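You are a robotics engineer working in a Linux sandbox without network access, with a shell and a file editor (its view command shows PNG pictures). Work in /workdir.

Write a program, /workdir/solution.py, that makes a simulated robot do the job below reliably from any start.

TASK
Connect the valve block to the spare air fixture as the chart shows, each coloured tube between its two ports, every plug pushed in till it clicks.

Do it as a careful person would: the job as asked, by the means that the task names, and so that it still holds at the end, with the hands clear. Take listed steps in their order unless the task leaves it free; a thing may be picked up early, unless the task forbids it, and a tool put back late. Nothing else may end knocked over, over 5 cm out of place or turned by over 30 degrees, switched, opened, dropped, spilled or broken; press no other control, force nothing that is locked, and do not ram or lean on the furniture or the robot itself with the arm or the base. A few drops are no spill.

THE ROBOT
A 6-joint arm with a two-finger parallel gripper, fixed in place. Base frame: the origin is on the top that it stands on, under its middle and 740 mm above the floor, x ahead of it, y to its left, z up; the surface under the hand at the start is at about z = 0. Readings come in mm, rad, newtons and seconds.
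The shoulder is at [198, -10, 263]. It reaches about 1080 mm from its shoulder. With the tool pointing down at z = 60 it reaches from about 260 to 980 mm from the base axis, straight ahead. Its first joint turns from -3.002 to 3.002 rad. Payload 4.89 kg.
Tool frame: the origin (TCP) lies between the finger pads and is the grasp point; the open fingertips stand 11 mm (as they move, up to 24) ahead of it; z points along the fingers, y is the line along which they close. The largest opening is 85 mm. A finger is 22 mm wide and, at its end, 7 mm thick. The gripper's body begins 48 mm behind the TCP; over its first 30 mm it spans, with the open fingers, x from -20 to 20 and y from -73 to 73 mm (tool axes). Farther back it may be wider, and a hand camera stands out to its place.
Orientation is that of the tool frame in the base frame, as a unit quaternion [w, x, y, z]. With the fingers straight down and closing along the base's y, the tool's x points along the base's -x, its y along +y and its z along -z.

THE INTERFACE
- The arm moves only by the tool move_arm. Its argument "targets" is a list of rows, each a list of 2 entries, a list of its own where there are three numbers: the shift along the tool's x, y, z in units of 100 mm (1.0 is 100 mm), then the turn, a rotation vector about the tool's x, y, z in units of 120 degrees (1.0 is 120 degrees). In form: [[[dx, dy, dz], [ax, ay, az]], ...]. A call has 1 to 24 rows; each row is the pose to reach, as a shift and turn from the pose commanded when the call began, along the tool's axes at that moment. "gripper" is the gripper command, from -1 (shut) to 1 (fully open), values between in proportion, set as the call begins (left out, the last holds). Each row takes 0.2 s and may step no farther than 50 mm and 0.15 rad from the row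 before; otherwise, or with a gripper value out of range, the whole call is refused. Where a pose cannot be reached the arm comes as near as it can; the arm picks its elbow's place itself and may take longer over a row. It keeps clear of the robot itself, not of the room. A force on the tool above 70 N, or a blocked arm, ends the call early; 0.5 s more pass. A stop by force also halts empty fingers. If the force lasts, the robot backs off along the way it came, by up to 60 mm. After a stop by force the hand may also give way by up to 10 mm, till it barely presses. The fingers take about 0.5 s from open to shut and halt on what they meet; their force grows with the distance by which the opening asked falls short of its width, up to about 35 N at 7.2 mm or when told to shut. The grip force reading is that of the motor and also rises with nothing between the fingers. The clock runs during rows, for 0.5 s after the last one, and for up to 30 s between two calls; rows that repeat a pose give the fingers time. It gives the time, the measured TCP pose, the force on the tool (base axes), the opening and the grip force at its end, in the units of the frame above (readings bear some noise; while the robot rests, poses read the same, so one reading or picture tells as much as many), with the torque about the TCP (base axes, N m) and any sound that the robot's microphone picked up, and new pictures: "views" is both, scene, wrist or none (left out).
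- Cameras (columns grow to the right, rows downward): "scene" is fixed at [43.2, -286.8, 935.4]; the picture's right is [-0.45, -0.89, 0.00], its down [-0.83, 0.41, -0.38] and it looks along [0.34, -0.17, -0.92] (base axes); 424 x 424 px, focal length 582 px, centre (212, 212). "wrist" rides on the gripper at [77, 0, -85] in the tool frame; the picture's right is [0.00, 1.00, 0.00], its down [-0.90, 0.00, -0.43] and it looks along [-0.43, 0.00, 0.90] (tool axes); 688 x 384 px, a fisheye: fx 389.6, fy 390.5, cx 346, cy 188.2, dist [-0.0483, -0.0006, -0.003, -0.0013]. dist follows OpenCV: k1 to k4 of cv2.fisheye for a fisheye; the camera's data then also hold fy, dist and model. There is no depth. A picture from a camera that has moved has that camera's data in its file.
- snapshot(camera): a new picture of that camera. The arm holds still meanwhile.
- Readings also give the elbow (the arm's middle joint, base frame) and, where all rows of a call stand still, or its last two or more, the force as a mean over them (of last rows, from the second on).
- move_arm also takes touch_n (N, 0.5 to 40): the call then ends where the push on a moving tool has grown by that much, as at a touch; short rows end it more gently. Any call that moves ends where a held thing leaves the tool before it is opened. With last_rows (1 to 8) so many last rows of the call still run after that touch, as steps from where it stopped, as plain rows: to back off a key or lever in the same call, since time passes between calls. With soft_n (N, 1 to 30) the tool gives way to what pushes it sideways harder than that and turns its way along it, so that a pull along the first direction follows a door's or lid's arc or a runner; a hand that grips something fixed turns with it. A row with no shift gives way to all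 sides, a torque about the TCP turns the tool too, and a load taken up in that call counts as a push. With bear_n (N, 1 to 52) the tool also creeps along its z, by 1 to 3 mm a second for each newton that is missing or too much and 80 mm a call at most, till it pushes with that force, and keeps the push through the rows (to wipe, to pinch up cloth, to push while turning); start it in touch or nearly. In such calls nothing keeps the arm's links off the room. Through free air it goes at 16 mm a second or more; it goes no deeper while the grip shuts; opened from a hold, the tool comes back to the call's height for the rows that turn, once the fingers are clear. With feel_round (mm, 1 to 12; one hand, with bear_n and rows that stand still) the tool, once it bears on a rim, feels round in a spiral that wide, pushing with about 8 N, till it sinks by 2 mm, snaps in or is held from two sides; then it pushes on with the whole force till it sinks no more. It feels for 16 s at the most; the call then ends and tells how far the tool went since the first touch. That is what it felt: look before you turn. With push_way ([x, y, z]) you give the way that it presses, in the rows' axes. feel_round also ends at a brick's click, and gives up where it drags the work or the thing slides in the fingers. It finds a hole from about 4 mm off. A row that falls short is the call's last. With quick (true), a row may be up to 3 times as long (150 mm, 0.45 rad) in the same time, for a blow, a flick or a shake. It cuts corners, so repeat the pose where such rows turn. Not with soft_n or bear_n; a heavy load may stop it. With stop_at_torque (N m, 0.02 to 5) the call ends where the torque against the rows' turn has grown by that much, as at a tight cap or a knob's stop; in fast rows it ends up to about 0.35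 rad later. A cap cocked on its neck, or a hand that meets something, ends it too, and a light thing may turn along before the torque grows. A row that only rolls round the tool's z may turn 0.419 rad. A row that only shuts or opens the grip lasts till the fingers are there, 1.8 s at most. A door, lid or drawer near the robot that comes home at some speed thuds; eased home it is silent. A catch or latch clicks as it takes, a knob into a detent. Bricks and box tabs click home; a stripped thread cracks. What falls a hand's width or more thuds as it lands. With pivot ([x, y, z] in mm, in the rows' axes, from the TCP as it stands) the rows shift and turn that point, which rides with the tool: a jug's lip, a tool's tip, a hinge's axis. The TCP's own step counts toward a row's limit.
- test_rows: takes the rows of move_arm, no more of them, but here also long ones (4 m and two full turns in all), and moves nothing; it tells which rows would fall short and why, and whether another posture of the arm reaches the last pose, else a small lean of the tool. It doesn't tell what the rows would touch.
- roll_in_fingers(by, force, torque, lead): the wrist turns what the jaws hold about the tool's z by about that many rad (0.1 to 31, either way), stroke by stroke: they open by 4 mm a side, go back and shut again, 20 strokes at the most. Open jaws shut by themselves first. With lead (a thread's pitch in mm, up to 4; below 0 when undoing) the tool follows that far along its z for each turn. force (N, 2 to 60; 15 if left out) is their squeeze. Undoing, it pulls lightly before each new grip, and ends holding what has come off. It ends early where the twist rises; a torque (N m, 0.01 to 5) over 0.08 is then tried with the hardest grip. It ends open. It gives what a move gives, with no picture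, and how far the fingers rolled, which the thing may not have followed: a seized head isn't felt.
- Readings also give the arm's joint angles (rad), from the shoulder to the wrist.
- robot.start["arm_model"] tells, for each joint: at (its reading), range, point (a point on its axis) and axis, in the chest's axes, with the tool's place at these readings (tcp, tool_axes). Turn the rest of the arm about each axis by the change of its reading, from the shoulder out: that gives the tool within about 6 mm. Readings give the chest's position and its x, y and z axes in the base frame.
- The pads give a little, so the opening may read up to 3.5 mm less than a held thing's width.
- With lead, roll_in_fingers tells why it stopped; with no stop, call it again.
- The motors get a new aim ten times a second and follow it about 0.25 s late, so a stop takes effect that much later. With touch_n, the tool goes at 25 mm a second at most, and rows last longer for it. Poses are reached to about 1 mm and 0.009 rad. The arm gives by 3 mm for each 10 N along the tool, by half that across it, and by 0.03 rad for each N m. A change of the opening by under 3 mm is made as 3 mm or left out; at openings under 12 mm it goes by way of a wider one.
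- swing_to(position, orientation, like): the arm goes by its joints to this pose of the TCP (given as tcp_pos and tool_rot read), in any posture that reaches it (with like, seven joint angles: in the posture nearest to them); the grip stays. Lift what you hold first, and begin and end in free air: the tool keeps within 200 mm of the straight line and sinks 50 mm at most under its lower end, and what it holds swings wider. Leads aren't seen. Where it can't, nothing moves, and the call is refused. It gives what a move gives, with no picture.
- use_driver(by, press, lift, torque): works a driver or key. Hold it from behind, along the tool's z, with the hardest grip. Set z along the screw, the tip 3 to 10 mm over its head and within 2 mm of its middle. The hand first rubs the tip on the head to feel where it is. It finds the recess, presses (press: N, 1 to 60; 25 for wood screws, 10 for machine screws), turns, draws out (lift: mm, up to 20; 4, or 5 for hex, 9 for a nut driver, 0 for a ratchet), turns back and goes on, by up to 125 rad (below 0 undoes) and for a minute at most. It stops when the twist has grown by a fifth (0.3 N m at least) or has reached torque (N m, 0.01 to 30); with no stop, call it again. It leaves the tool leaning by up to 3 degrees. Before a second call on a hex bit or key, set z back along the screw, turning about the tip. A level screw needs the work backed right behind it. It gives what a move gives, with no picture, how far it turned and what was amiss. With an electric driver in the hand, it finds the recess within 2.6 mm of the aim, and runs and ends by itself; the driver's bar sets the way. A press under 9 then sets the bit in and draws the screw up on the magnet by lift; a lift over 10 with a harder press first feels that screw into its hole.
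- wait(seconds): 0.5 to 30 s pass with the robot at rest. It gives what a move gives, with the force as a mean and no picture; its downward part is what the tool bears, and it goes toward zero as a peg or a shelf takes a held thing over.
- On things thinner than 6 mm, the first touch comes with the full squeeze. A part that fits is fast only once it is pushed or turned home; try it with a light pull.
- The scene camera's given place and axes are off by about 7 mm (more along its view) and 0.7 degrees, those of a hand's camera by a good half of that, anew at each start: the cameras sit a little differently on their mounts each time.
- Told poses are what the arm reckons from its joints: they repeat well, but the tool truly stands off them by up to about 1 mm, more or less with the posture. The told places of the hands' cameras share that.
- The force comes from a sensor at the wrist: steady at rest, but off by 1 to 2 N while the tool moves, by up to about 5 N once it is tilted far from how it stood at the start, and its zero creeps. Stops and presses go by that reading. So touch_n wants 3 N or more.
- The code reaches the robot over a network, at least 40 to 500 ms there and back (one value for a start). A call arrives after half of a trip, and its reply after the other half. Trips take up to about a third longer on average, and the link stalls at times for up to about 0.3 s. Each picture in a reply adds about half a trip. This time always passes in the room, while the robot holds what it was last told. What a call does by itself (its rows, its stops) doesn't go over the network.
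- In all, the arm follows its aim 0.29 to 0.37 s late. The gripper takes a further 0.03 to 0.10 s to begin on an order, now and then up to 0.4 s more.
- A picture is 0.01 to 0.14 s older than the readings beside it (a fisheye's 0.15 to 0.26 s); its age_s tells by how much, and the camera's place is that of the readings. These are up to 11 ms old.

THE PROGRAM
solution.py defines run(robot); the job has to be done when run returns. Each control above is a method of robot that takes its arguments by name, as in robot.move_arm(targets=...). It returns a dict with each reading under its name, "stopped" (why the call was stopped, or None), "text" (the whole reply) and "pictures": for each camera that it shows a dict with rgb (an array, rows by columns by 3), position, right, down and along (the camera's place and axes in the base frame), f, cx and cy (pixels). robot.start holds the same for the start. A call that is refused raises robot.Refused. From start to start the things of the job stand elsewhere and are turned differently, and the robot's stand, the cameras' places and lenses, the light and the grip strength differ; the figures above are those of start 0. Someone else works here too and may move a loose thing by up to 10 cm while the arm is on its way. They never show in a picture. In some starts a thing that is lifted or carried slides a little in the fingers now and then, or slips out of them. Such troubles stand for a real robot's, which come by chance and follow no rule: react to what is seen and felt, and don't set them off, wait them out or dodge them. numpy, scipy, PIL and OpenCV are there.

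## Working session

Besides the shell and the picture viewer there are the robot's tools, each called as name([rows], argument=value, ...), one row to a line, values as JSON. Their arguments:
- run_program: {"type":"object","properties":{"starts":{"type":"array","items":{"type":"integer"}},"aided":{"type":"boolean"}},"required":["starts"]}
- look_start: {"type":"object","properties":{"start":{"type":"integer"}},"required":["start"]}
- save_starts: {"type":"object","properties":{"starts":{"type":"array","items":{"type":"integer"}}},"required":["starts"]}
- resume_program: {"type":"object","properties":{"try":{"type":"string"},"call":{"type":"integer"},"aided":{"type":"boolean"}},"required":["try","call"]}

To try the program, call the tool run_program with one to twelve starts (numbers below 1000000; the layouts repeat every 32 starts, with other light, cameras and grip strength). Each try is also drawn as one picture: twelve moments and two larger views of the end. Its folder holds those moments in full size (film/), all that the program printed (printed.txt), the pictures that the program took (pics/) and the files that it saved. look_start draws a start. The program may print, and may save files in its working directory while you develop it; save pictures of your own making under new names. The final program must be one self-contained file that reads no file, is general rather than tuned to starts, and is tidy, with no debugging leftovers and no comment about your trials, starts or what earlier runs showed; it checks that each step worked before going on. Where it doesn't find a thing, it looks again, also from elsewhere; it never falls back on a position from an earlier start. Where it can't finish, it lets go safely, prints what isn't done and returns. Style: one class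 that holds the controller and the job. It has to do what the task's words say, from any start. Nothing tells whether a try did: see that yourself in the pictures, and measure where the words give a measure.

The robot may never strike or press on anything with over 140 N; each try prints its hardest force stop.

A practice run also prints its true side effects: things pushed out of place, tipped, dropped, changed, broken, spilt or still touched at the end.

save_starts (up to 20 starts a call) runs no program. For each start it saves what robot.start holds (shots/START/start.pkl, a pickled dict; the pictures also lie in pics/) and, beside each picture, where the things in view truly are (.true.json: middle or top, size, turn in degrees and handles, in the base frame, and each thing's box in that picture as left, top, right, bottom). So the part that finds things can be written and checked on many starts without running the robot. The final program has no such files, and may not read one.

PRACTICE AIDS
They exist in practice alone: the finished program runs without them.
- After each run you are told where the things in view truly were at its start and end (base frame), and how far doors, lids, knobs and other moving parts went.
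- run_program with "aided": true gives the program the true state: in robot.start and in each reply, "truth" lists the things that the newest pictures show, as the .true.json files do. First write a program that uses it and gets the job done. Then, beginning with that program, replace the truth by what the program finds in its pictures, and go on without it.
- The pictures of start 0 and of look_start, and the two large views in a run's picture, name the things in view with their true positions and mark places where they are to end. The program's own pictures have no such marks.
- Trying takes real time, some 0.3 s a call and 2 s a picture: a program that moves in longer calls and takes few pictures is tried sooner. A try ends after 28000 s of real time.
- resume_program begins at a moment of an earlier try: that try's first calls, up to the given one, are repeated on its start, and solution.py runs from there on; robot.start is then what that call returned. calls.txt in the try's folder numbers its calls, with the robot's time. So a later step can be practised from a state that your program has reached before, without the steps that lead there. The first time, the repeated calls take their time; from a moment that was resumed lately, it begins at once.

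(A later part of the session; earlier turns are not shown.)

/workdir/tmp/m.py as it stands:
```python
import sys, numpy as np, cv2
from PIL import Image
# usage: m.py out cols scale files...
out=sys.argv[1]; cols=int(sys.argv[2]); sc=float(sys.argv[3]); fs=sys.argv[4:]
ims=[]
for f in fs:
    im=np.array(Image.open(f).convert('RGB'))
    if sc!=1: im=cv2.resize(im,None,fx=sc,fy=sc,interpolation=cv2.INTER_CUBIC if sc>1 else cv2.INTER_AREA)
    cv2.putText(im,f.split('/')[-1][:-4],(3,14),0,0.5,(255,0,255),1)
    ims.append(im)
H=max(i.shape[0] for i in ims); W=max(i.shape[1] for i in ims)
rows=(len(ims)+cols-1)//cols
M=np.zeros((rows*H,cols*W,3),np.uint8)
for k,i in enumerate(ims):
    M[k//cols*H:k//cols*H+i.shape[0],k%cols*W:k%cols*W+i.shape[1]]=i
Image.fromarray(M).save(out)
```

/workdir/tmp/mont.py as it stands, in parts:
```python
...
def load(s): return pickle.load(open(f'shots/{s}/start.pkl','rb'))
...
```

View /workdir/tmp/a.png

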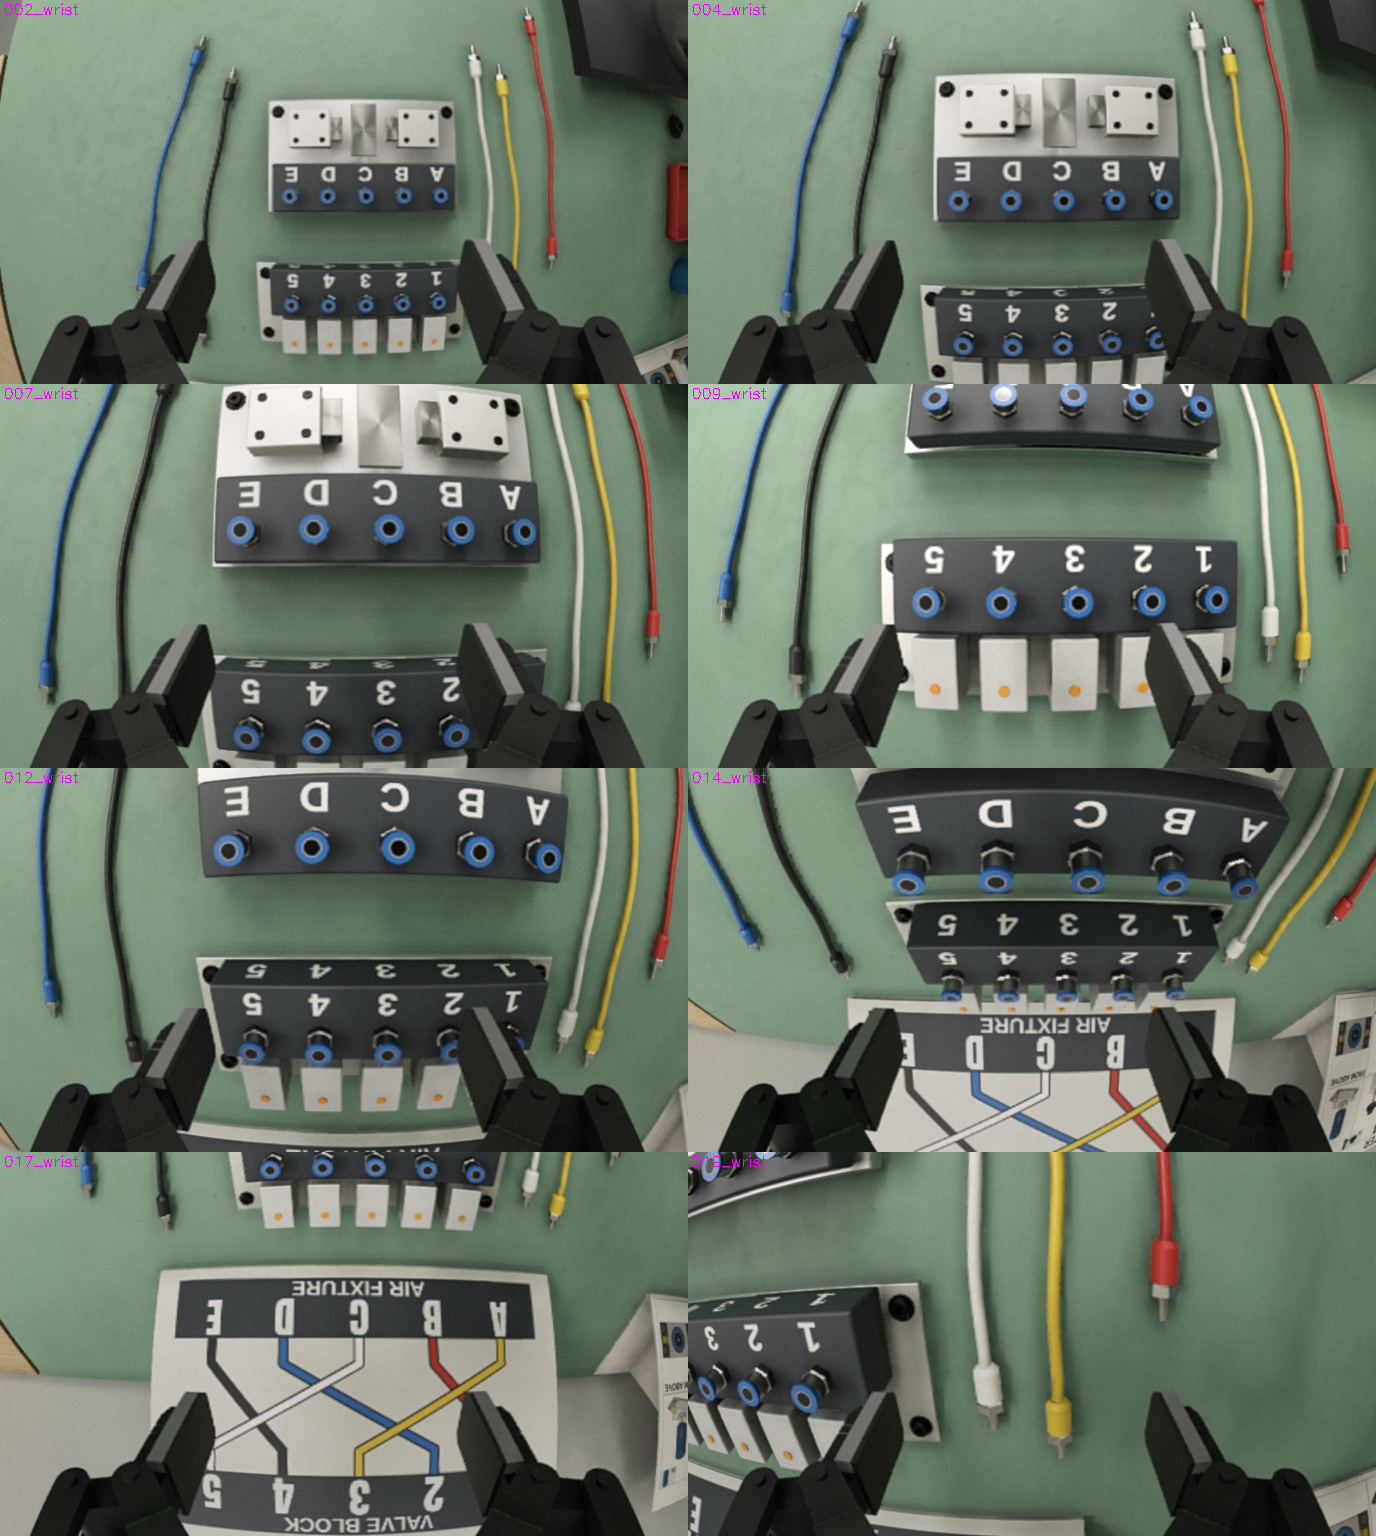

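```bash
cd /workdir && cat > lib.py <<'E'
import numpy as np, cv2, json
from PIL import Image
def loadpic(path):
    d=json.load(open(path[:-4]+'.json'))
    d={k:(np.array(v) if isinstance(v,list) else v) for k,v in d.items()}
    d['rgb']=np.array(Image.open(path).convert('RGB'))
    return d
def axes(p): return np.array([p['right'],p['down'],p['along']],float)
def proj(p,X):
    c=(np.asarray(X,float)-p['position'])@axes(p).T
    if p.get('model')=='fisheye':
        r=np.hypot(c[...,0],c[...,1]); th=np.arctan2(r,c[...,2]); k=p['dist']
        td=th*(1+k[0]*th**2+k[1]*th**4+k[2]*th**6+k[3]*th**8); s=td/np.maximum(r,1e-9)
        return np.stack([p['f']*c[...,0]*s+p['cx'],p['fy']*c[...,1]*s+p['cy']],-1)
    return np.stack([p['f']*c[...,0]/c[...,2]+p['cx'],p['f']*c[...,1]/c[...,2]+p['cy']],-1)
def ray(p,uv):
    uv=np.asarray(uv,float)
    x=(uv[...,0]-p['cx'])/p['f']; y=(uv[...,1]-p['cy'])/p.get('fy',p['f'])
    if p.get('model')=='fisheye':
        td=np.hypot(x,y); th=td.copy(); k=p['dist']
        for _ in range(12): th=td/(1+k[0]*th**2+k[1]*th**4+k[2]*th**6+k[3]*th**8)
        s=np.sin(th)/np.maximum(td,1e-9); c=np.stack([x*s,y*s,np.cos(th)],-1)
    else:
        c=np.stack([x,y,np.ones_like(x)],-1); c/=np.linalg.norm(c,axis=-1,keepdims=True)
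    return c@axes(p)
def onplane(p,uv,z):
    r=ray(p,uv); return p['position']+r*((z-p['position'][2])/r[...,2])[...,None]
def tri(obs):
    A=np.zeros((3,3)); b=np.zeros(3)
    for p,uv in obs:
        r=ray(p,uv); M=np.eye(3)-np.outer(r,r); A+=M; b+=M@p['position']
    X=np.linalg.solve(A,b)
    return X,[np.round(proj(p,X)-uv,1) for p,uv in obs]
E
cat > tmp/t1.py <<'E'
import sys; sys.path.insert(0,'.')
from lib import *
P={k:loadpic(f'runs/004_start0/pics/{k:03d}_wrist.png') for k in [2,4,7,9,12,14,17,19]}
def rings(p):
    im=p['rgb'].astype(float); m=((im[...,2]-im[...,0])>45)&(im[...,2]>im[...,1]+20)
    cs,h=cv2.findContours(m.astype(np.uint8),cv2.RETR_CCOMP,cv2.CHAIN_APPROX_NONE)
    out=[]
    for c,hh in zip(cs,h[0]):
        if hh[3]>=0 and len(c)>12:
            M=cv2.moments(c); out.append((M['m10']/M['m00'],M['m01']/M['m00']))
    return np.array(out)
R={k:rings(p) for k,p in P.items()}
for uv in R[2]:
    X=onplane(P[2],uv,55); obs=[]
    for k in P:
        if len(R[k])==0: continue
        q=proj(P[k],X); d=np.linalg.norm(R[k]-q,axis=1)
        if d.min()<22: obs.append((P[k],R[k][d.argmin()]))
    X,res=tri(obs); print(X.round(1),[tuple(map(float,r)) for r in res])
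def o(k,u,v): return (P[k],np.array([u,v],float))
print('block top corner',tri([o(7,214,562-384),o(12,205,877-768)]))
print('solenoid dot3',tri([o(2,366,345),o(9,1074-688,691-384),o(12,381,1100-768)]))
print('cyl hole',tri([o(2,296,116),o(4,971-688,93),o(7,263,401-384)]))
im=P[19]['rgb'][60:330,250:520]
a=cv2.resize(im,None,fx=3,fy=3,interpolation=cv2.INTER_CUBIC)
b=cv2.resize(P[14]['rgb'][20:290,170:440],None,fx=3,fy=3,interpolation=cv2.INTER_CUBIC)
Image.fromarray(np.hstack([a,b])).save('tmp/a.png')
for v in [88,95,132,143,168]: print(v,onplane(P[19],np.array([475.,v]),6).round(1))
for u in [463,490]: print(u,onplane(P[19],np.array([u,112.]),6).round(1))
for u in [471,485]: print(u,onplane(P[19],np.array([u,60.]),4).round(1))
for u in [470,479]: print(u,onplane(P[19],np.array([u,155.]),6).round(1))
E
python3 tmp/t1.py
```

```text
[ 383.1 -450.1   50.2] [(1.2, 1.5), (-0.0, 2.4), (-1.1, 3.5), (-0.6, 2.7), (-0.6, -0.7), (1.4, -6.2), (-1.7, -3.0)]
[ 381.9 -485.9   52.8] [(1.4, 0.9), (0.2, 2.0), (-1.3, 3.1), (-0.8, 0.4), (-1.6, 0.5), (0.5, -6.3)]
[ 382.2 -521.5   52.3] [(1.5, 1.0), (0.3, 1.9), (-1.1, 2.8), (-0.6, 0.8), (-1.9, -0.0), (0.1, -6.1)]
[ 383.  -414.3   49.6] [(1.2, 1.5), (-0.0, 2.4), (-1.3, 3.4), (-1.0, 2.7), (1.7, -6.4), (-2.1, -3.6)]
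[ 383.7 -378.6   49.9] [(0.7, 2.7), (-1.1, 4.4), (2.0, -5.1), (-3.3, -1.9)]
[ 277.6 -450.9   51. ] [(1.3, 1.4), (0.1, 2.1), (-0.7, 1.1), (-0.5, -3.0), (-1.4, -3.4), (-0.3, -1.7)]
[ 277.7 -485.7   50.8] [(1.9, 1.3), (0.8, 1.9), (-0.6, 1.1), (-0.1, -2.6), (-2.4, -3.1), (-2.9, -1.9)]
[ 277.9 -520.8   50.5] [(2.3, 1.4), (1.0, 2.0), (-0.5, 1.4), (0.4, -2.1), (-2.9, -2.7), (-4.3, -2.0)]
[ 277.3 -379.9   48. ] [(0.6, 1.3), (-0.1, 1.4), (-0.3, 1.2), (-0.7, -1.4), (0.4, -4.6)]
[ 278.1 -415.    47.6] [(1.1, 2.0), (0.3, 2.5), (-0.4, 2.8), (-0.2, 0.4), (-0.5, -3.3), (2.3, -6.9), (-5.2, -2.4)]
block top corner (array([ 292.41600011, -536.27225157,   39.68529306]), [array([1.7, 0.2]), array([-1.8, -0. ])])
solenoid dot3 (array([ 427.91020954, -449.90134153,   40.51425943]), [array([-0.1, -0.2]), array([0.2, 0.4]), array([-0.1, -0.1])])
cyl hole (array([ 195.0091092 , -520.468305  ,   13.96064804]), [array([ 1.1, -0.7]), array([-1.3,  0.4]), array([-0.1,  0.7])])
88 [ 331.2 -225.3    6. ]
95 [ 334.3 -225.     6. ]
132 [ 351.1 -223.4    6. ]
143 [ 356.2 -222.8    6. ]
168 [ 368.3 -221.3    6. ]
463 [ 342.2 -229.9    6. ]
490 [ 341.6 -217.2    6. ]
471 [ 319.3 -227.3    4. ]
485 [ 318.8 -220.8    4. ]
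470 [ 362.  -224.6    6. ]
479 [ 361.9 -220.1    6. ]
```

View /workdir/tmp/a.png

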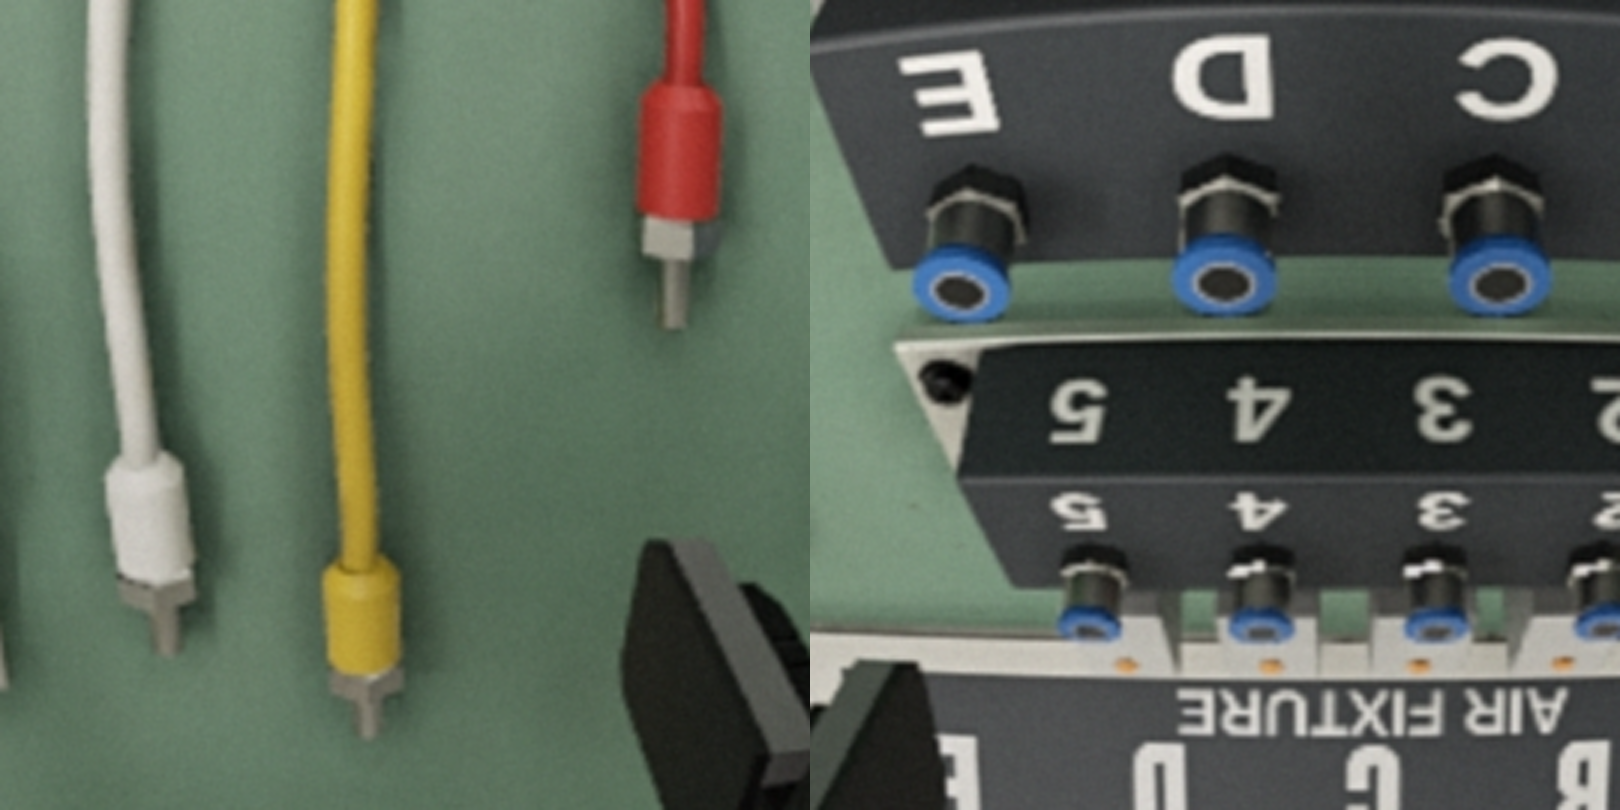

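```bash
cd /workdir && cat > tmp/t2.py <<'E'
import sys; sys.path.insert(0,'.')
from lib import *
from scipy.optimize import least_squares
from scipy.spatial.transform import Rotation as Rot
P={k:loadpic(f'runs/004_start0/pics/{k:03d}_wrist.png') for k in [0,2,4,7,9,12,14,17,19]}
def rings(p):
    im=p['rgb'].astype(float); m=((im[...,2]-im[...,0])>45)&(im[...,2]>im[...,1]+20)
    cs,h=cv2.findContours(m.astype(np.uint8),cv2.RETR_CCOMP,cv2.CHAIN_APPROX_NONE)
    out=[]
    for c,hh in zip(cs,h[0]):
        if hh[3]>=0 and len(c)>12:
            M=cv2.moments(c); out.append((M['m10']/M['m00'],M['m01']/M['m00']))
    return np.array(out)
R={k:rings(p) for k,p in P.items()}
obs=[];X0=[]
for i,uv in enumerate(R[2]):
    X=onplane(P[2],uv,52); X0.append(X)
    for k in P:
        if len(R[k])==0 or k==0: continue
        q=proj(P[k],X); d=np.linalg.norm(R[k]-q,axis=1)
        if d.min()<22: obs.append((k,i,R[k][d.argmin()]))
X0=np.array(X0)
def corr(p,x):
    q=dict(p); A=axes(p); q['position']=p['position']+x[:3]@A
    B=Rot.from_rotvec(np.radians(x[3:6])).as_matrix().T@A
    q['right'],q['down'],q['along']=B
    q['f']=p['f']*(1+x[6]/100); q['fy']=p['fy']*(1+x[6]/100); q['cx']=p['cx']+x[7]; q['cy']=p['cy']+x[8]
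    return q
for w in [100,0.1]:
    def res(x):
        X=x[9:].reshape(-1,3)
        return np.concatenate([proj(corr(P[k],x),X[i])-uv for k,i,uv in obs]+[x[:3]/4*.3,x[3:6]/.5*.3,x[6:9]*w])
    s=least_squares(res,np.r_[np.zeros(9),X0.ravel()],loss='soft_l1',f_scale=.5)
    print(s.x[:9].round(2)); print(s.x[9:].reshape(-1,3).round(1)); r=s.fun[:2*len(obs)]; print('rms',r.std(),np.abs(r).max())
    c=corr(P[19],s.x)
    for v in [88,95,132,143,168]: print(v,onplane(c,np.array([475.,v]),6).round(1))
    for k in P:
        rr=[r[2*j:2*j+2] for j,o in enumerate(obs) if o[0]==k]
        if rr: print(k,np.mean(rr,0).round(2),np.std(rr,0).round(2))
E
python3 tmp/t2.py
```

```text
[ 0.82  3.45 -7.03 -0.03  0.6   0.16 -0.   -0.   -0.  ]
[[ 385.3 -446.9   56.3]
 [ 385.4 -483.    56.1]
 [ 385.4 -519.    56.2]
 [ 385.2 -411.    56.4]
 [ 385.1 -374.9   56.6]
 [ 280.1 -447.    52.5]
 [ 280.2 -483.    52.5]
 [ 280.2 -519.    52.5]
 [ 280.1 -375.    52.6]
 [ 280.2 -411.    52.4]]
rms 0.2189226192896611 0.6654438603335109
88 [ 332.8 -219.7    6. ]
95 [ 336.1 -219.4    6. ]
132 [ 353.7 -217.6    6. ]
143 [ 359.2 -217.     6. ]
168 [ 371.9 -215.4    6. ]
2 [ 0.04 -0.05] [0.08 0.14]
4 [-0.05  0.04] [0.11 0.1 ]
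7 [0.15 0.2 ] [0.09 0.06]
9 [ 0.1  -0.16] [0.27 0.21]
12 [-0.51 -0.09] [0.1  0.06]
14 [0.08 0.01] [0.08 0.03]
17 [0.06 0.05] [0.14 0.14]
19 [0.08 0.02] [0.17 0.26]
[ 0.81  3.44 -7.05 -0.02  0.43  0.15 -0.   -1.18 -0.07]
[[ 385.3 -446.9   56.3]
 [ 385.4 -483.    56.1]
 [ 385.4 -519.    56.2]
 [ 385.2 -410.9   56.4]
 [ 385.1 -374.9   56.6]
 [ 280.1 -447.    52.5]
 [ 280.2 -483.    52.5]
 [ 280.2 -519.    52.5]
 [ 280.1 -374.9   52.6]
 [ 280.2 -411.    52.3]]
rms 0.21760637018902054 0.6688631045149407
88 [ 332.8 -219.7    6. ]
95 [ 336.1 -219.4    6. ]
132 [ 353.7 -217.6    6. ]
143 [ 359.2 -217.     6. ]
168 [ 371.9 -215.3    6. ]
2 [ 0.04 -0.06] [0.09 0.14]
4 [-0.06  0.03] [0.13 0.09]
7 [0.15 0.2 ] [0.11 0.06]
9 [ 0.11 -0.14] [0.27 0.2 ]
12 [-0.5  -0.08] [0.1  0.06]
14 [ 0.1 -0. ] [0.08 0.04]
17 [0.05 0.07] [0.13 0.13]
19 [ 0.05 -0.  ] [0.21 0.23]
```

```bash
cd /workdir && cat > base_exp.py <<'E'
import numpy as np, json
from scipy.spatial.transform import Rotation as Rot
np.set_printoptions(precision=1,suppress=True)
Z=np.array([0,0,1.])
def q2R(q): return Rot.from_quat([q[1],q[2],q[3],q[0]]).as_matrix()
def unit(v): v=np.array(v,float); return v/np.linalg.norm(v)
class C:
    def __init__(s, robot):
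        s.r=robot; s.last=robot.start
        s.p=np.array(robot.start['tcp_pos'],float); s.R=q2R(robot.start['tool_rot'])
    def show(s,tag=''):
        o=s.last
        ex=[l for l in o['text'].split('\n') if not l.startswith(('time','tcp_pos','tool_rot','force:','wrist_t','finger','joint','elbow','chest'))]
        print(tag,'t',o['time'],'p',o['tcp_pos'],'F',o['force'],'T',o['wrist_torque'],'gap',o['finger_gap'],o['finger_force'],'J',o['joint angles'],ex)
    def go(s,p,R=None,step=40,astep=0.13,hold=0,**kw):
        R=s.R if R is None else R
        p=np.array(p,float)
        while True:
            d=s.R.T@(p-s.p); rv=Rot.from_matrix(s.R.T@R).as_rotvec()
            n=max(1,int(np.ceil(max(np.linalg.norm(d)/step,np.linalg.norm(rv)/astep))))
            m=min(n,24-hold)
            rows=[[list(d*(i/n)/100),list(rv*(i/n)/np.radians(120))] for i in range(1,m+1)]
            rows+=[rows[-1]]*hold
            k=dict(kw)
            if m<n: k.pop('views',None)
            o=s.r.move_arm(targets=rows,**k); s.last=o
            s.p=s.p+s.R@d*(m/n); s.R=s.R@Rot.from_rotvec(rv*m/n).as_matrix()
            if o['stopped']:
                print('STOP',o['stopped']); s.p=np.array(o['tcp_pos']); s.R=q2R(o['tool_rot']); break
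            if m==n: break
        return o
    def grip(s,mm,**kw):
        return s.go(s.p,gripper=max(-1,mm/42.5-1),hold=2,**kw)
    def plugs(s,name):
        return [t for t in s.last['truth'] if t['name'].startswith(name)]
def down(yaw,tilt=0):
    R0=np.array([[-1,0,0],[0,1,0],[0,0,-1.]])
    return Rot.from_euler('z',yaw,degrees=True).as_matrix()@Rot.from_euler('y',tilt,degrees=True).as_matrix()@R0
def graspR(d,u,a=45):
    a=np.radians(a); z=np.cos(a)*d-np.sin(a)*u; x=np.sin(a)*d+np.cos(a)*u
    return np.stack([x,np.cross(z,x),z],1)
E
cat base_exp.py > solution.py; cat >> solution.py <<'E'
def run(robot):
    c=C(robot)
    cen=np.array([149,-283,6.]); yaw=np.radians(184); d=np.array([np.cos(yaw),np.sin(yaw),0])
    R=graspR(d,Z)
    corner=np.array([-11,0,24.])
    g=cen-8*d-5*Z
    p=g-R@corner
    c.go([p[0],p[1],150],R,gripper=-0.35,views='both'); c.show('above')
    c.go(p+Z*25,views='both'); c.show('near')
    c.go(p-Z*5,step=3,touch_n=4,views='both'); c.show('touch'); print('expected',p)
    c.go(p,views='wrist'); c.show('at')
    c.grip(0,views='both'); c.show('grip')
    tip_t=R.T@(cen+20*d-p); print('tip in tool',tip_t)
    c.go(p+Z*100,views='both'); c.show('lift'); print(c.plugs('yellow'))
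    R2=graspR(-Z,np.array([-1,0,0.]))
    port=np.array([280.1,-375,52.5])
    c.go(port+Z*80-R2@tip_t+np.array([-60,60,0]),R2,views='both'); c.show('turned'); print(c.plugs('yellow'))
    c.go(port+Z*30-R2@tip_t,R2,views='both'); c.show('over'); print(c.plugs('yellow'))
    c.go(port+Z*4-R2@tip_t,R2,views='both'); c.show('over'); print(c.plugs('yellow'))
    for k in range(1,11):
        c.go(port+Z*(4-2*k)-R2@tip_t,R2,hold=2); c.show(f'push {4-2*k}')
        if c.last['force'][2]>28: break
    c.go(c.p,views='both'); print(c.plugs('yellow'))
    c.grip(28,views='both'); c.show('open'); print(c.plugs('yellow'))
    c.go(c.p-60*R2[:,2],views='both'); c.show('back'); print(c.plugs('yellow'))
    c.go([300,-400,280],down(0,10),views='both'); c.show('look'); print(c.plugs('yellow'))
E
```

```text
(no output)
```

run_program(starts=[0], aided=true)

```text
start 0: the program ran to its end; ended at 49 s after 22 calls; force stops 0; side effects: none; picture: runs/005_start0/film.png
truly, at the start (base frame, mm): red air tube middle [209.0, -222.0, 4.0]; red plug middle [352.0, -215.0, 6.0], turned -87.0 degrees; red plug middle [65.0, -232.0, 6.0], turned -87.0 degrees; blue air tube middle [251.0, -675.0, 4.0]; blue plug middle [391.0, -711.0, 6.0], turned -105.0 degrees; blue plug middle [113.0, -635.0, 6.0], turned -105.0 degrees; yellow air tube middle [293.0, -270.0, 4.0]; yellow plug middle [436.0, -262.0, 6.0], turned -86.0 degrees; yellow plug middle [149.0, -283.0, 6.0], turned -86.0 degrees; black air tube middle [299.0, -615.0, 4.0]; black plug middle [441.0, -634.0, 6.0], turned -99.0 degrees; black plug middle [157.0, -592.0, 6.0], turned -99.0 degrees; white air tube middle [272.0, -305.0, 4.0]; white plug middle [416.0, -299.0, 6.0], turned -87.0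 degrees; white plug middle [128.0, -315.0, 6.0], turned -87.0 degrees
truly, at the end (base frame, mm): red air tube middle [209.0, -222.0, 4.0]; red plug middle [352.0, -215.0, 6.0], turned -87.0 degrees; red plug middle [65.0, -232.0, 6.0], turned -87.0 degrees; blue air tube middle [251.0, -675.0, 4.0]; blue plug middle [391.0, -711.0, 6.0], turned -105.0 degrees; blue plug middle [113.0, -635.0, 6.0], turned -105.0 degrees; yellow air tube middle [381.0, -317.0, 24.0]; yellow plug middle [252.0, -376.0, 42.0], turned -77.0 degrees; black air tube middle [299.0, -615.0, 4.0]; black plug middle [441.0, -634.0, 6.0], turned -99.0 degrees; black plug middle [157.0, -592.0, 6.0], turned -99.0 degrees; white air tube middle [272.0, -305.0, 4.0]; white plug middle [128.0, -315.0, 6.0], turned -87.0 degrees; tube chart middle [613.0, -453.0, 133.0], turned -91.0 degrees
, 2.0, 22.12]']
push -14 t 38.7 p [221.6, -369.3, 60.2] F [11.4, 1.2, 28.2] T [-0.03, -0.5, 0.05] gap 13.2 35.0 J [-1.798, 0.337, 0.0, 2.531, 2.763, 1.115, -1.841] ['mean force: [11.48, 1.55, 27.98]']
[{'name': 'yellow air tube', 'centre': [341.0, -327.0, 72.0], 'corners': [[245.0, -369.0, 70.0], [428.0, -266.0, 19.0], [428.0, -266.0, 19.0], [245.0, -369.0, 70.0]], 'top_z': 103.0}, {'name': 'yellow plug', 'centre': [439.0, -253.0, 11.0], 'size': [14.0, 12.0, 40.0], 'yaw': -41.0, 'tilt': 65, 'foot_top_z': [-3.0, 25.0]}, {'name': 'yellow plug', 'centre': [239.0, -369.0, 53.0], 'size': [14.0, 12.0, 40.0], 'yaw': -103.0, 'tilt': 21, 'foot_top_z': [31.0, 74.0]}]
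open t 43.3 p [221.1, -369.2, 60.7] F [0.3, 0.5, 0.9] T [0.0, 0.1, -0.02] gap 27.5 0.0 J [-1.799, 0.335, 0.0, 2.531, 2.761, 1.114, -1.843] ['mean force: [0.15, 0.39, 1.09]']
[{'name': 'yellow air tube', 'centre': [381.0, -317.0, 24.0], 'corners': [[271.0, -372.0, 42.0], [481.0, -246.0, 7.0], [481.0, -246.0, 7.0], [271.0, -372.0, 42.0]], 'top_z': 42.0}, {'name': 'yellow plug', 'centre': [495.0, -233.0, 6.0], 'size': [14.0, 12.0, 40.0], 'yaw': -46.0, 'tilt': 87, 'foot_top_z': [-1.0, 13.0]}, {'name': 'yellow plug', 'centre': [252.0, -376.0, 42.0], 'size': [14.0, 12.0, 40.0], 'yaw': -77.0, 'tilt': 90, 'foot_top_z': [36.0, 48.0]}]
back t 45.3 p [197.8, -368.0, 97.8] F [0.8, -0.2, 0.4] T [0.06, 0.11, 0.02] gap 27.5 0.1 J [-1.85, 0.173, 0.0, 2.519, 2.564, 1.143, -1.894] ["out of reach, approached as far as the arm can: row 2 (row 2: the arm would meet the robot's body; short by 10.0 mm and 0.0 rad)"]
[{'name': 'yellow air tube', 'centre': [381.0, -317.0, 24.0], 'corners': [[271.0, -372.0, 42.0], [481.0, -246.0, 7.0], [481.0, -246.0, 7.0], [271.0, -372.0, 42.0]], 'top_z': 42.0}, {'name': 'yellow plug', 'centre': [495.0, -233.0, 6.0], 'size': [14.0, 12.0, 40.0], 'yaw': -46.0, 'tilt': 87, 'foot_top_z': [-1.0, 13.0]}, {'name': 'yellow plug', 'centre': [252.0, -376.0, 42.0], 'size': [14.0, 12.0, 40.0], 'yaw': -77.0, 'tilt': 90, 'foot_top_z': [36.0, 48.0]}]
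look t 48.5 p [329.7, -389.9, 223.0] F [0.8, 0.0, 1.1] T [-0.03, 0.03, -0.04] gap 27.5 0.0 J [-1.028, 0.253, 0.0, 1.897, 1.883, 2.018, -0.977] []
[{'name': 'yellow air tube', 'centre': [381.0, -317.0, 24.0], 'corners': [[271.0, -372.0, 42.0], [481.0, -246.0, 7.0], [481.0, -246.0, 7.0], [271.0, -372.0, 42.0]], 'top_z': 42.0}, {'name': 'yellow plug', 'centre': [252.0, -376.0, 42.0], 'size': [14.0, 12.0, 40.0], 'yaw': -77.0, 'tilt': 90, 'foot_top_z': [36.0, 48.0]}]
```

```bash
cd /workdir; grep -v "^\[{" runs/005_start0/printed.txt | cut -c1-330; python3 tmp/m.py tmp/a.png 4 1 $(ls runs/005_start0/pics/*scene.png | tail -12)
```

```text
above t 2.5 p [166.2, -281.9, 150.3] F [1.8, -0.9, 2.0] T [0.07, -0.01, -0.15] gap 28.1 0.0 J [-1.126, 0.129, 0.0, 2.436, 2.22, 2.29, -1.068] []
near t 4.7 p [166.1, -281.9, 51.3] F [1.2, -0.8, 2.9] T [0.07, -0.14, -0.1] gap 28.1 0.1 J [-1.127, 0.471, 0.0, 2.475, 2.595, 2.288, -1.066] []
STOP stopped in row 10: the force on the tool changed by as much as was asked; the commanded pose now lies on the row's line, as far along as the tool got
touch t 8.4 p [166.1, -282.2, 24.4] F [1.2, -0.5, 3.3] T [-0.01, -0.09, -0.07] gap 28.1 0.0 J [-1.127, 0.572, 0.0, 2.471, 2.695, 2.288, -1.068] ["stopped in row 10: the force on the tool changed by as much as was asked; the commanded pose now lies on the row's line, as far along as the tool got"]
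expected [ 166.2 -281.8   25.7]
at t 10.2 p [166.1, -281.8, 25.6] F [1.2, -0.4, 2.4] T [0.04, -0.09, -0.09] gap 28.1 0.1 J [-1.127, 0.569, 0.0, 2.471, 2.693, 2.286, -1.068] []
grip t 12.4 p [166.1, -281.9, 25.6] F [1.0, -0.5, 2.5] T [0.04, -0.14, -0.08] gap 14.0 34.7 J [-1.127, 0.569, 0.0, 2.471, 2.693, 2.288, -1.068] ['mean force: [1.11, -0.46, 2.2]']
tip in tool [12.3  0.  40.3]
lift t 14.6 p [166.5, -281.1, 125.6] F [1.5, -0.5, 1.1] T [0.04, 0.03, -0.1] gap 14.0 34.8 J [-1.126, 0.206, 0.0, 2.456, 2.313, 2.286, -1.066] []
turned t 18.4 p [193.5, -307.4, 160.2] F [0.3, 0.4, 0.4] T [-0.02, 0.08, -0.03] gap 14.0 34.8 J [-1.925, -0.218, 0.0, 2.597, 2.217, 1.155, -1.974] ["out of reach, approached as far as the arm can: row 11 (row 11: the arm would meet the robot's body; short by 4.0 mm and 0.105 rad)"]
over t 20.7 p [234.1, -367.5, 93.8] F [-1.1, 0.9, 0.8] T [-0.09, -0.08, -0.04] gap 14.0 34.9 J [-1.749, 0.211, 0.0, 2.51, 2.637, 1.134, -1.782] []
over t 22.6 p [227.1, -368.7, 74.0] F [7.5, 2.7, 17.8] T [0.08, -0.4, 0.02] gap 14.0 34.9 J [-1.778, 0.286, 0.0, 2.52, 2.705, 1.121, -1.817] []
push 2 t 24.8 p [226.3, -368.8, 73.4] F [7.2, 2.3, 21.3] T [0.01, -0.5, 0.0] gap 14.0 34.8 J [-1.782, 0.286, 0.0, 2.522, 2.71, 1.119, -1.82] ['mean force: [8.32, 2.42, 21.22]']
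push 0 t 26.6 p [225.7, -368.9, 71.7] F [8.5, 0.8, 22.2] T [0.09, -0.41, 0.05] gap 14.0 35.1 J [-1.784, 0.293, 0.0, 2.525, 2.719, 1.117, -1.824] ['mean force: [8.63, 0.89, 22.08]']
push -2 t 28.3 p [224.9, -369.3, 70.2] F [8.0, 1.6, 22.4] T [0.06, -0.32, 0.03] gap 14.0 34.8 J [-1.785, 0.3, 0.0, 2.524, 2.724, 1.119, -1.826] ['mean force: [8.01, 1.38, 22.36]']
push -4 t 30.0 p [224.2, -369.3, 68.3] F [8.3, 1.1, 22.0] T [-0.05, -0.4, -0.03] gap 14.0 34.7 J [-1.787, 0.307, 0.0, 2.525, 2.731, 1.119, -1.829] ['mean force: [8.26, 1.0, 21.92]']
push -6 t 31.8 p [223.3, -369.3, 66.3] F [8.2, -0.1, 21.5] T [0.03, -0.36, 0.02] gap 14.0 34.8 J [-1.789, 0.314, 0.0, 2.527, 2.74, 1.119, -1.831] ['mean force: [8.12, -0.22, 21.57]']
push -8 t 33.5 p [222.7, -368.8, 63.7] F [7.4, 1.3, 20.7] T [0.13, -0.36, 0.06] gap 14.0 34.5 J [-1.791, 0.323, 0.0, 2.527, 2.747, 1.121, -1.833] ['mean force: [7.56, 1.24, 20.76]']
push -10 t 35.2 p [222.8, -368.9, 62.5] F [7.4, 1.2, 20.7] T [0.12, -0.49, 0.07] gap 13.5 34.9 J [-1.791, 0.328, 0.0, 2.527, 2.752, 1.121, -1.833] ['mean force: [7.55, 1.44, 21.23]']
push -12 t 36.9 p [221.8, -369.4, 60.2] F [8.6, 1.9, 22.6] T [0.0, -0.37, 0.02] gap 13.2 34.8 J [-1.794, 0.335, 0.0, 2.527, 2.759, 1.119, -1.836] ['mean force: [8.48, 2.0, 22.12]']
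push -14 t 38.7 p [221.6, -369.3, 60.2] F [11.4, 1.2, 28.2] T [-0.03, -0.5, 0.05] gap 13.2 35.0 J [-1.798, 0.337, 0.0, 2.531, 2.763, 1.115, -1.841] ['mean force: [11.48, 1.55, 27.98]']
open t 43.3 p [221.1, -369.2, 60.7] F [0.3, 0.5, 0.9] T [0.0, 0.1, -0.02] gap 27.5 0.0 J [-1.799, 0.335, 0.0, 2.531, 2.761, 1.114, -1.843] ['mean force: [0.15, 0.39, 1.09]']
back t 45.3 p [197.8, -368.0, 97.8] F [0.8, -0.2, 0.4] T [0.06, 0.11, 0.02] gap 27.5 0.1 J [-1.85, 0.173, 0.0, 2.519, 2.564, 1.143, -1.894] ["out of reach, approached as far as the arm can: row 2 (row 2: the arm would meet the robot's body; short by 10.0 mm and 0.0 rad)"]
look t 48.5 p [329.7, -389.9, 223.0] F [0.8, 0.0, 1.1] T [-0.03, 0.03, -0.04] gap 27.5 0.0 J [-1.028, 0.253, 0.0, 1.897, 1.883, 2.018, -0.977] []
```

View /workdir/runs/005_start0/film.png

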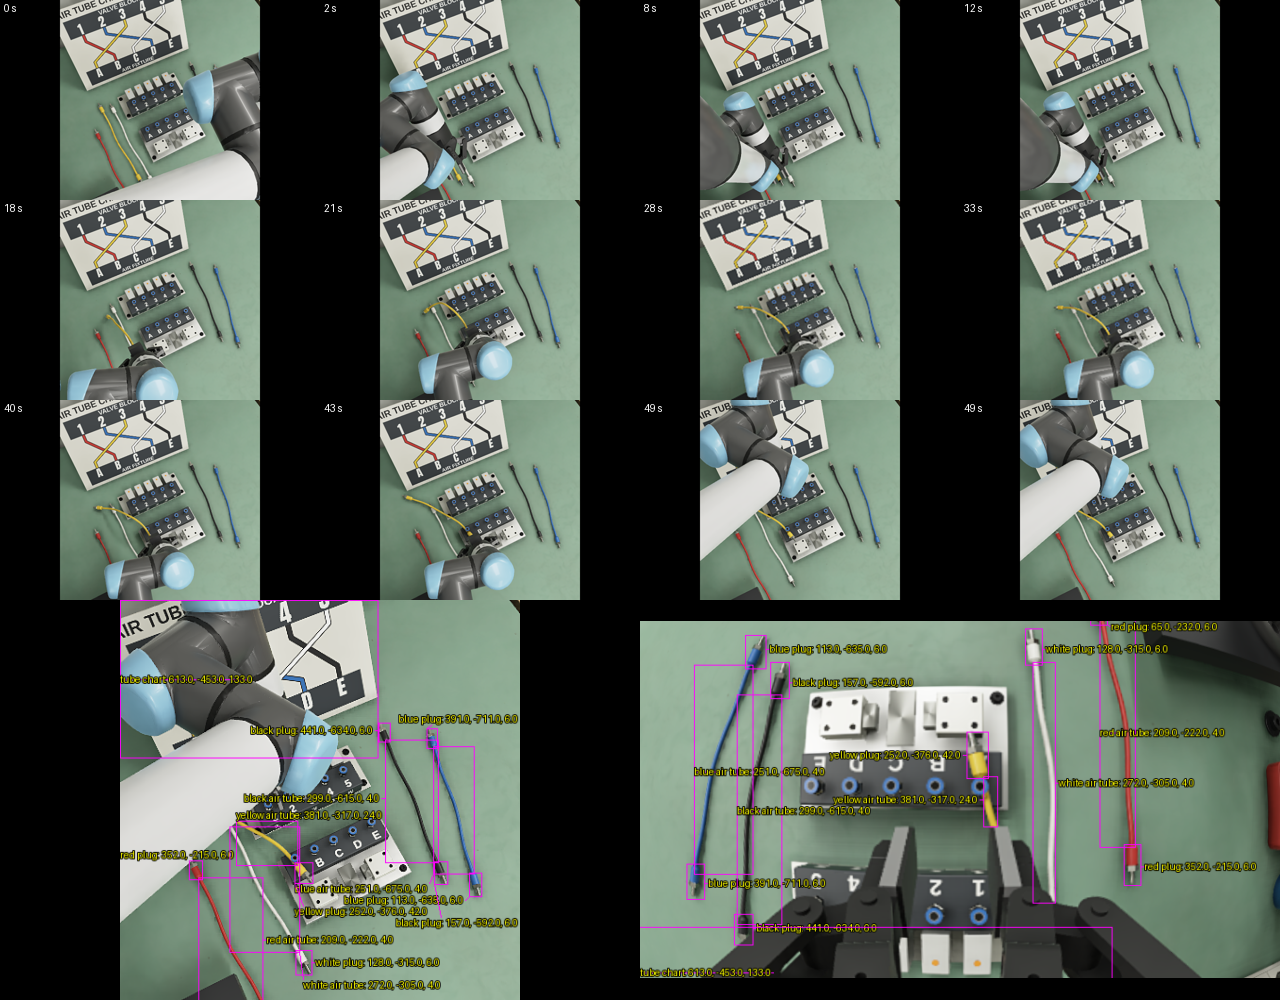

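```bash
cd /workdir && ls runs/005_start0/pics/*wrist.png; grep "^\[{" runs/005_start0/printed.txt | head -4| cut -c1-600; python3 tmp/m.py tmp/a.png 2 1 $(ls runs/005_start0/pics/*wrist.png | sed -n '2,3p;5,10p')
```

```text
runs/005_start0/pics/000_wrist.png
runs/005_start0/pics/001_wrist.png
runs/005_start0/pics/002_wrist.png
runs/005_start0/pics/003_wrist.png
runs/005_start0/pics/004_wrist.png
runs/005_start0/pics/005_wrist.png
runs/005_start0/pics/006_wrist.png
runs/005_start0/pics/007_wrist.png
runs/005_start0/pics/008_wrist.png
runs/005_start0/pics/009_wrist.png
runs/005_start0/pics/022_wrist.png
runs/005_start0/pics/023_wrist.png
runs/005_start0/pics/024_wrist.png
runs/005_start0/pics/025_wrist.png
[{'name': 'yellow air tube', 'centre': [282.0, -271.0, 59.0], 'corners': [[168.0, -281.0, 106.0], [397.0, -265.0, 12.0], [397.0, -265.0, 12.0], [168.0, -281.0, 106.0]], 'top_z': 107.0}, {'name': 'yellow plug', 'centre': [149.0, -283.0, 106.0], 'size': [14.0, 12.0, 40.0], 'yaw': -86.0, 'tilt': 90, 'foot_top_z': [100.0, 113.0]}]
[{'name': 'yellow air tube', 'centre': [304.0, -291.0, 125.0], 'corners': [[212.0, -307.0, 156.0], [380.0, -275.0, 34.0], [380.0, -275.0, 34.0], [212.0, -307.0, 156.0]], 'top_z': 178.0}, {'name': 'yellow plug', 'centre': [390.0, -272.0, 18.0], 'size': [14.0, 12.0, 40.0], 'yaw': -75.0, 'tilt': 34, 'foot_top_z': [-2.0, 38.0]}, {'name': 'yellow plug', 'centre': [206.0, -308.0, 138.0], 'size': [14.0, 12.0, 40.0], 'yaw': -90.0, 'tilt': 22, 'foot_top_z': [117.0, 159.0]}]
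[{'name': 'yellow air tube', 'centre': [346.0, -339.0, 97.0], 'corners': [[253.0, -367.0, 89.0], [407.0, -303.0, 51.0], [411.0, -284.0, 30.0], [253.0, -367.0, 89.0]], 'top_z': 130.0}, {'name': 'yellow plug', 'centre': [412.0, -272.0, 16.0], 'size': [14.0, 12.0, 40.0], 'yaw': -55.0, 'tilt': 42, 'foot_top_z': [-5.0, 37.0]}, {'name': 'yellow plug', 'centre': [246.0, -368.0, 71.0], 'size': [14.0, 12.0, 40.0], 'yaw': -90.0, 'tilt': 22, 'foot_top_z': [51.0, 92.0]}]
[{'name': 'yellow air tube', 'centre': [345.0, -338.0, 72.0], 'corners': [[247.0, -369.0, 70.0], [427.0, -276.0, 19.0], [427.0, -276.0, 19.0], [247.0, -369.0, 70.0]], 'top_z': 103.0}, {'name': 'yellow plug', 'centre': [435.0, -260.0, 11.0], 'size': [14.0, 12.0, 40.0], 'yaw': -43.0, 'tilt': 65, 'foot_top_z': [-6.0, 27.0]}, {'name': 'yellow plug', 'centre': [239.0, -369.0, 52.0], 'size': [14.0, 12.0, 40.0], 'yaw': -91.0, 'tilt': 24, 'foot_top_z': [32.0, 73.0]}]
```

View /workdir/tmp/a.png

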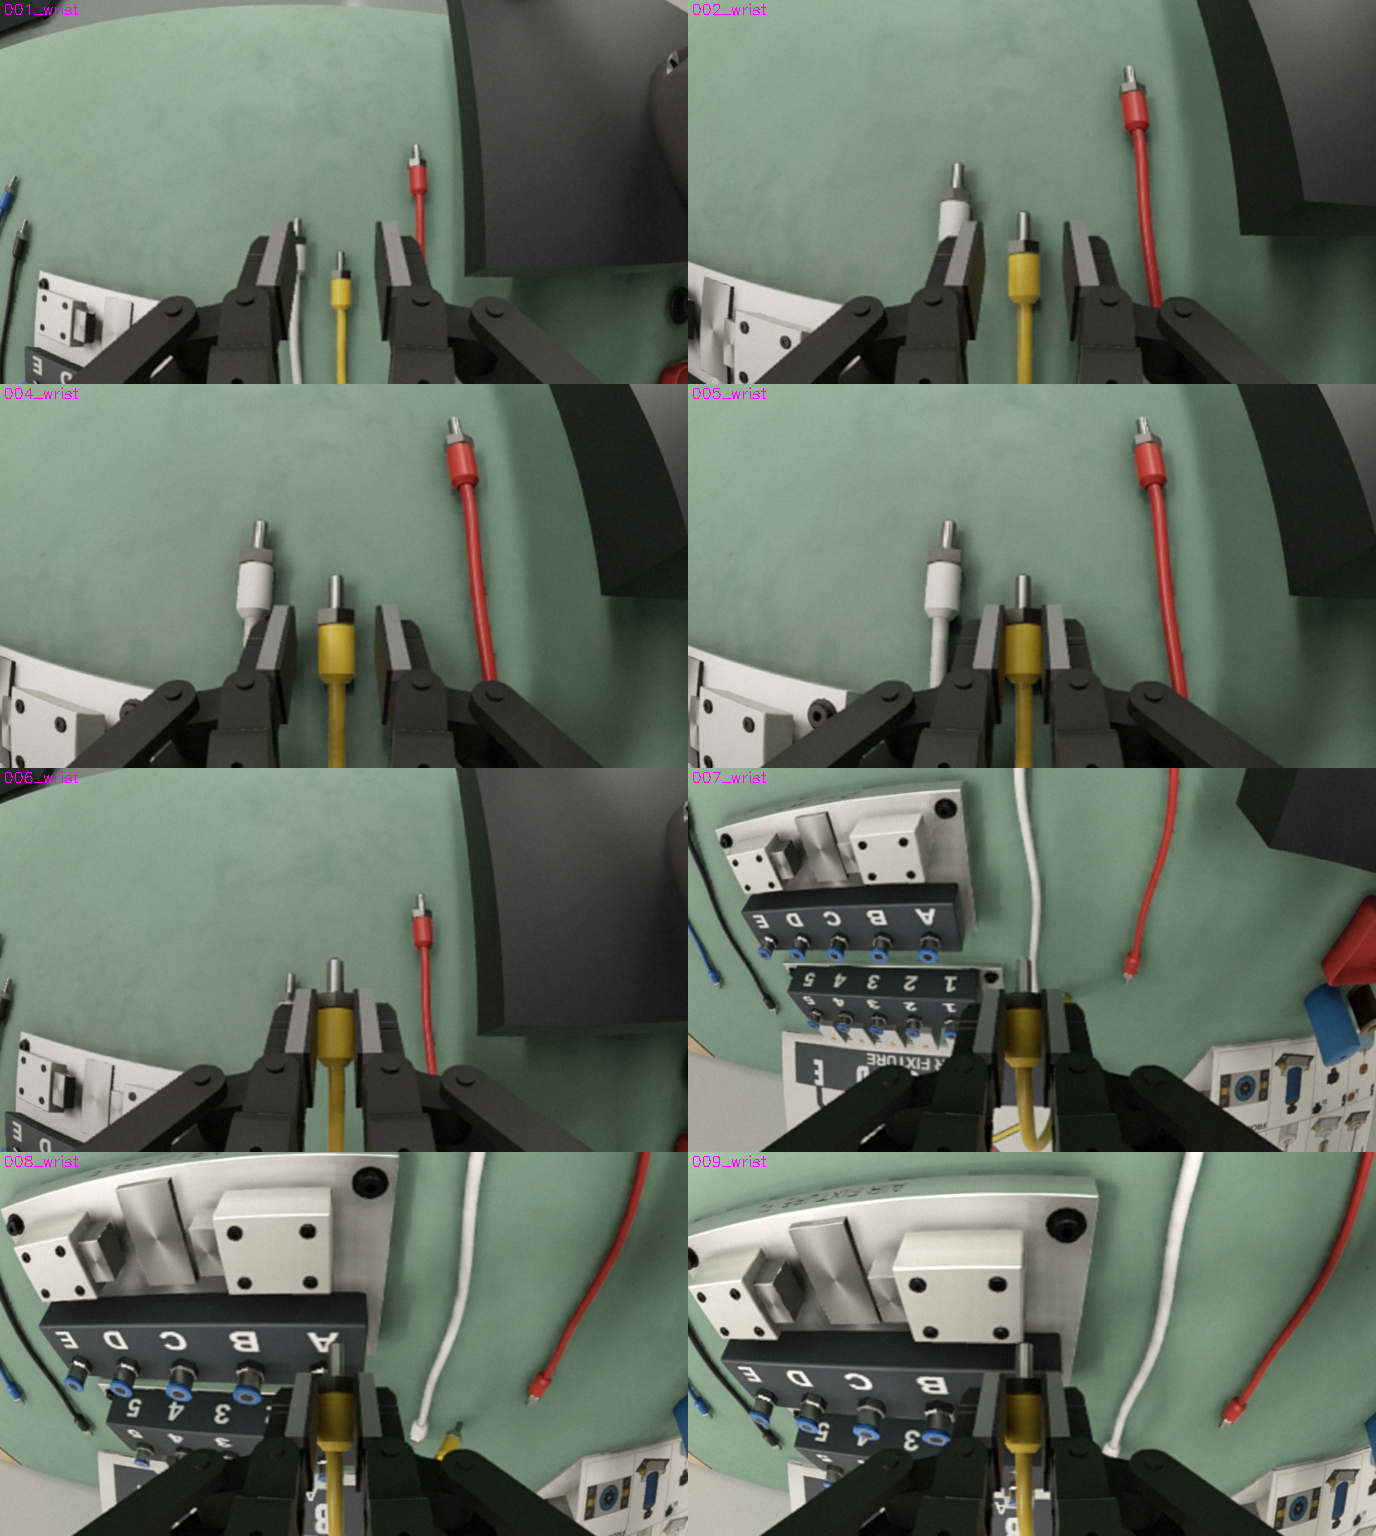

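```bash
cd /workdir && cat base_exp.py > solution.py; cat >> solution.py <<'E'
import time
def rows(c,poses):
    return [[list(c.R.T@(p-c.p)/100),list(Rot.from_matrix(c.R.T@R).as_rotvec()/np.radians(120))] for p,R in poses]
def hdir(az): return np.array([np.cos(np.radians(az)),np.sin(np.radians(az)),0])
def run(robot):
    c=C(robot)
    c.go([350,-480,300],down(-90,0)); c.show()
    t0=time.time()
    for a in [45,30]:
      for az in [0,45,90,135,160,180,200,225,250]:
        R=graspR(-Z,hdir(az),a)
        line=''
        for y in [-375,-411,-447,-483,-519]:
            p=np.array([280,y,77.])+20*hdir(az)
            o=robot.test_rows(targets=rows(c,[(c.p,graspR(-Z,hdir(az),0)),(p+Z*150,R),(p+Z*50,R),(p,R),(p-50*R[:,2],R)]))
            if 'every row' not in o['text']: print(a,az,y,o['text'])
    print(time.time()-t0, o['text'], o.keys())
    c.go(c.p); c.show()
E
```

```text
(no output)
```

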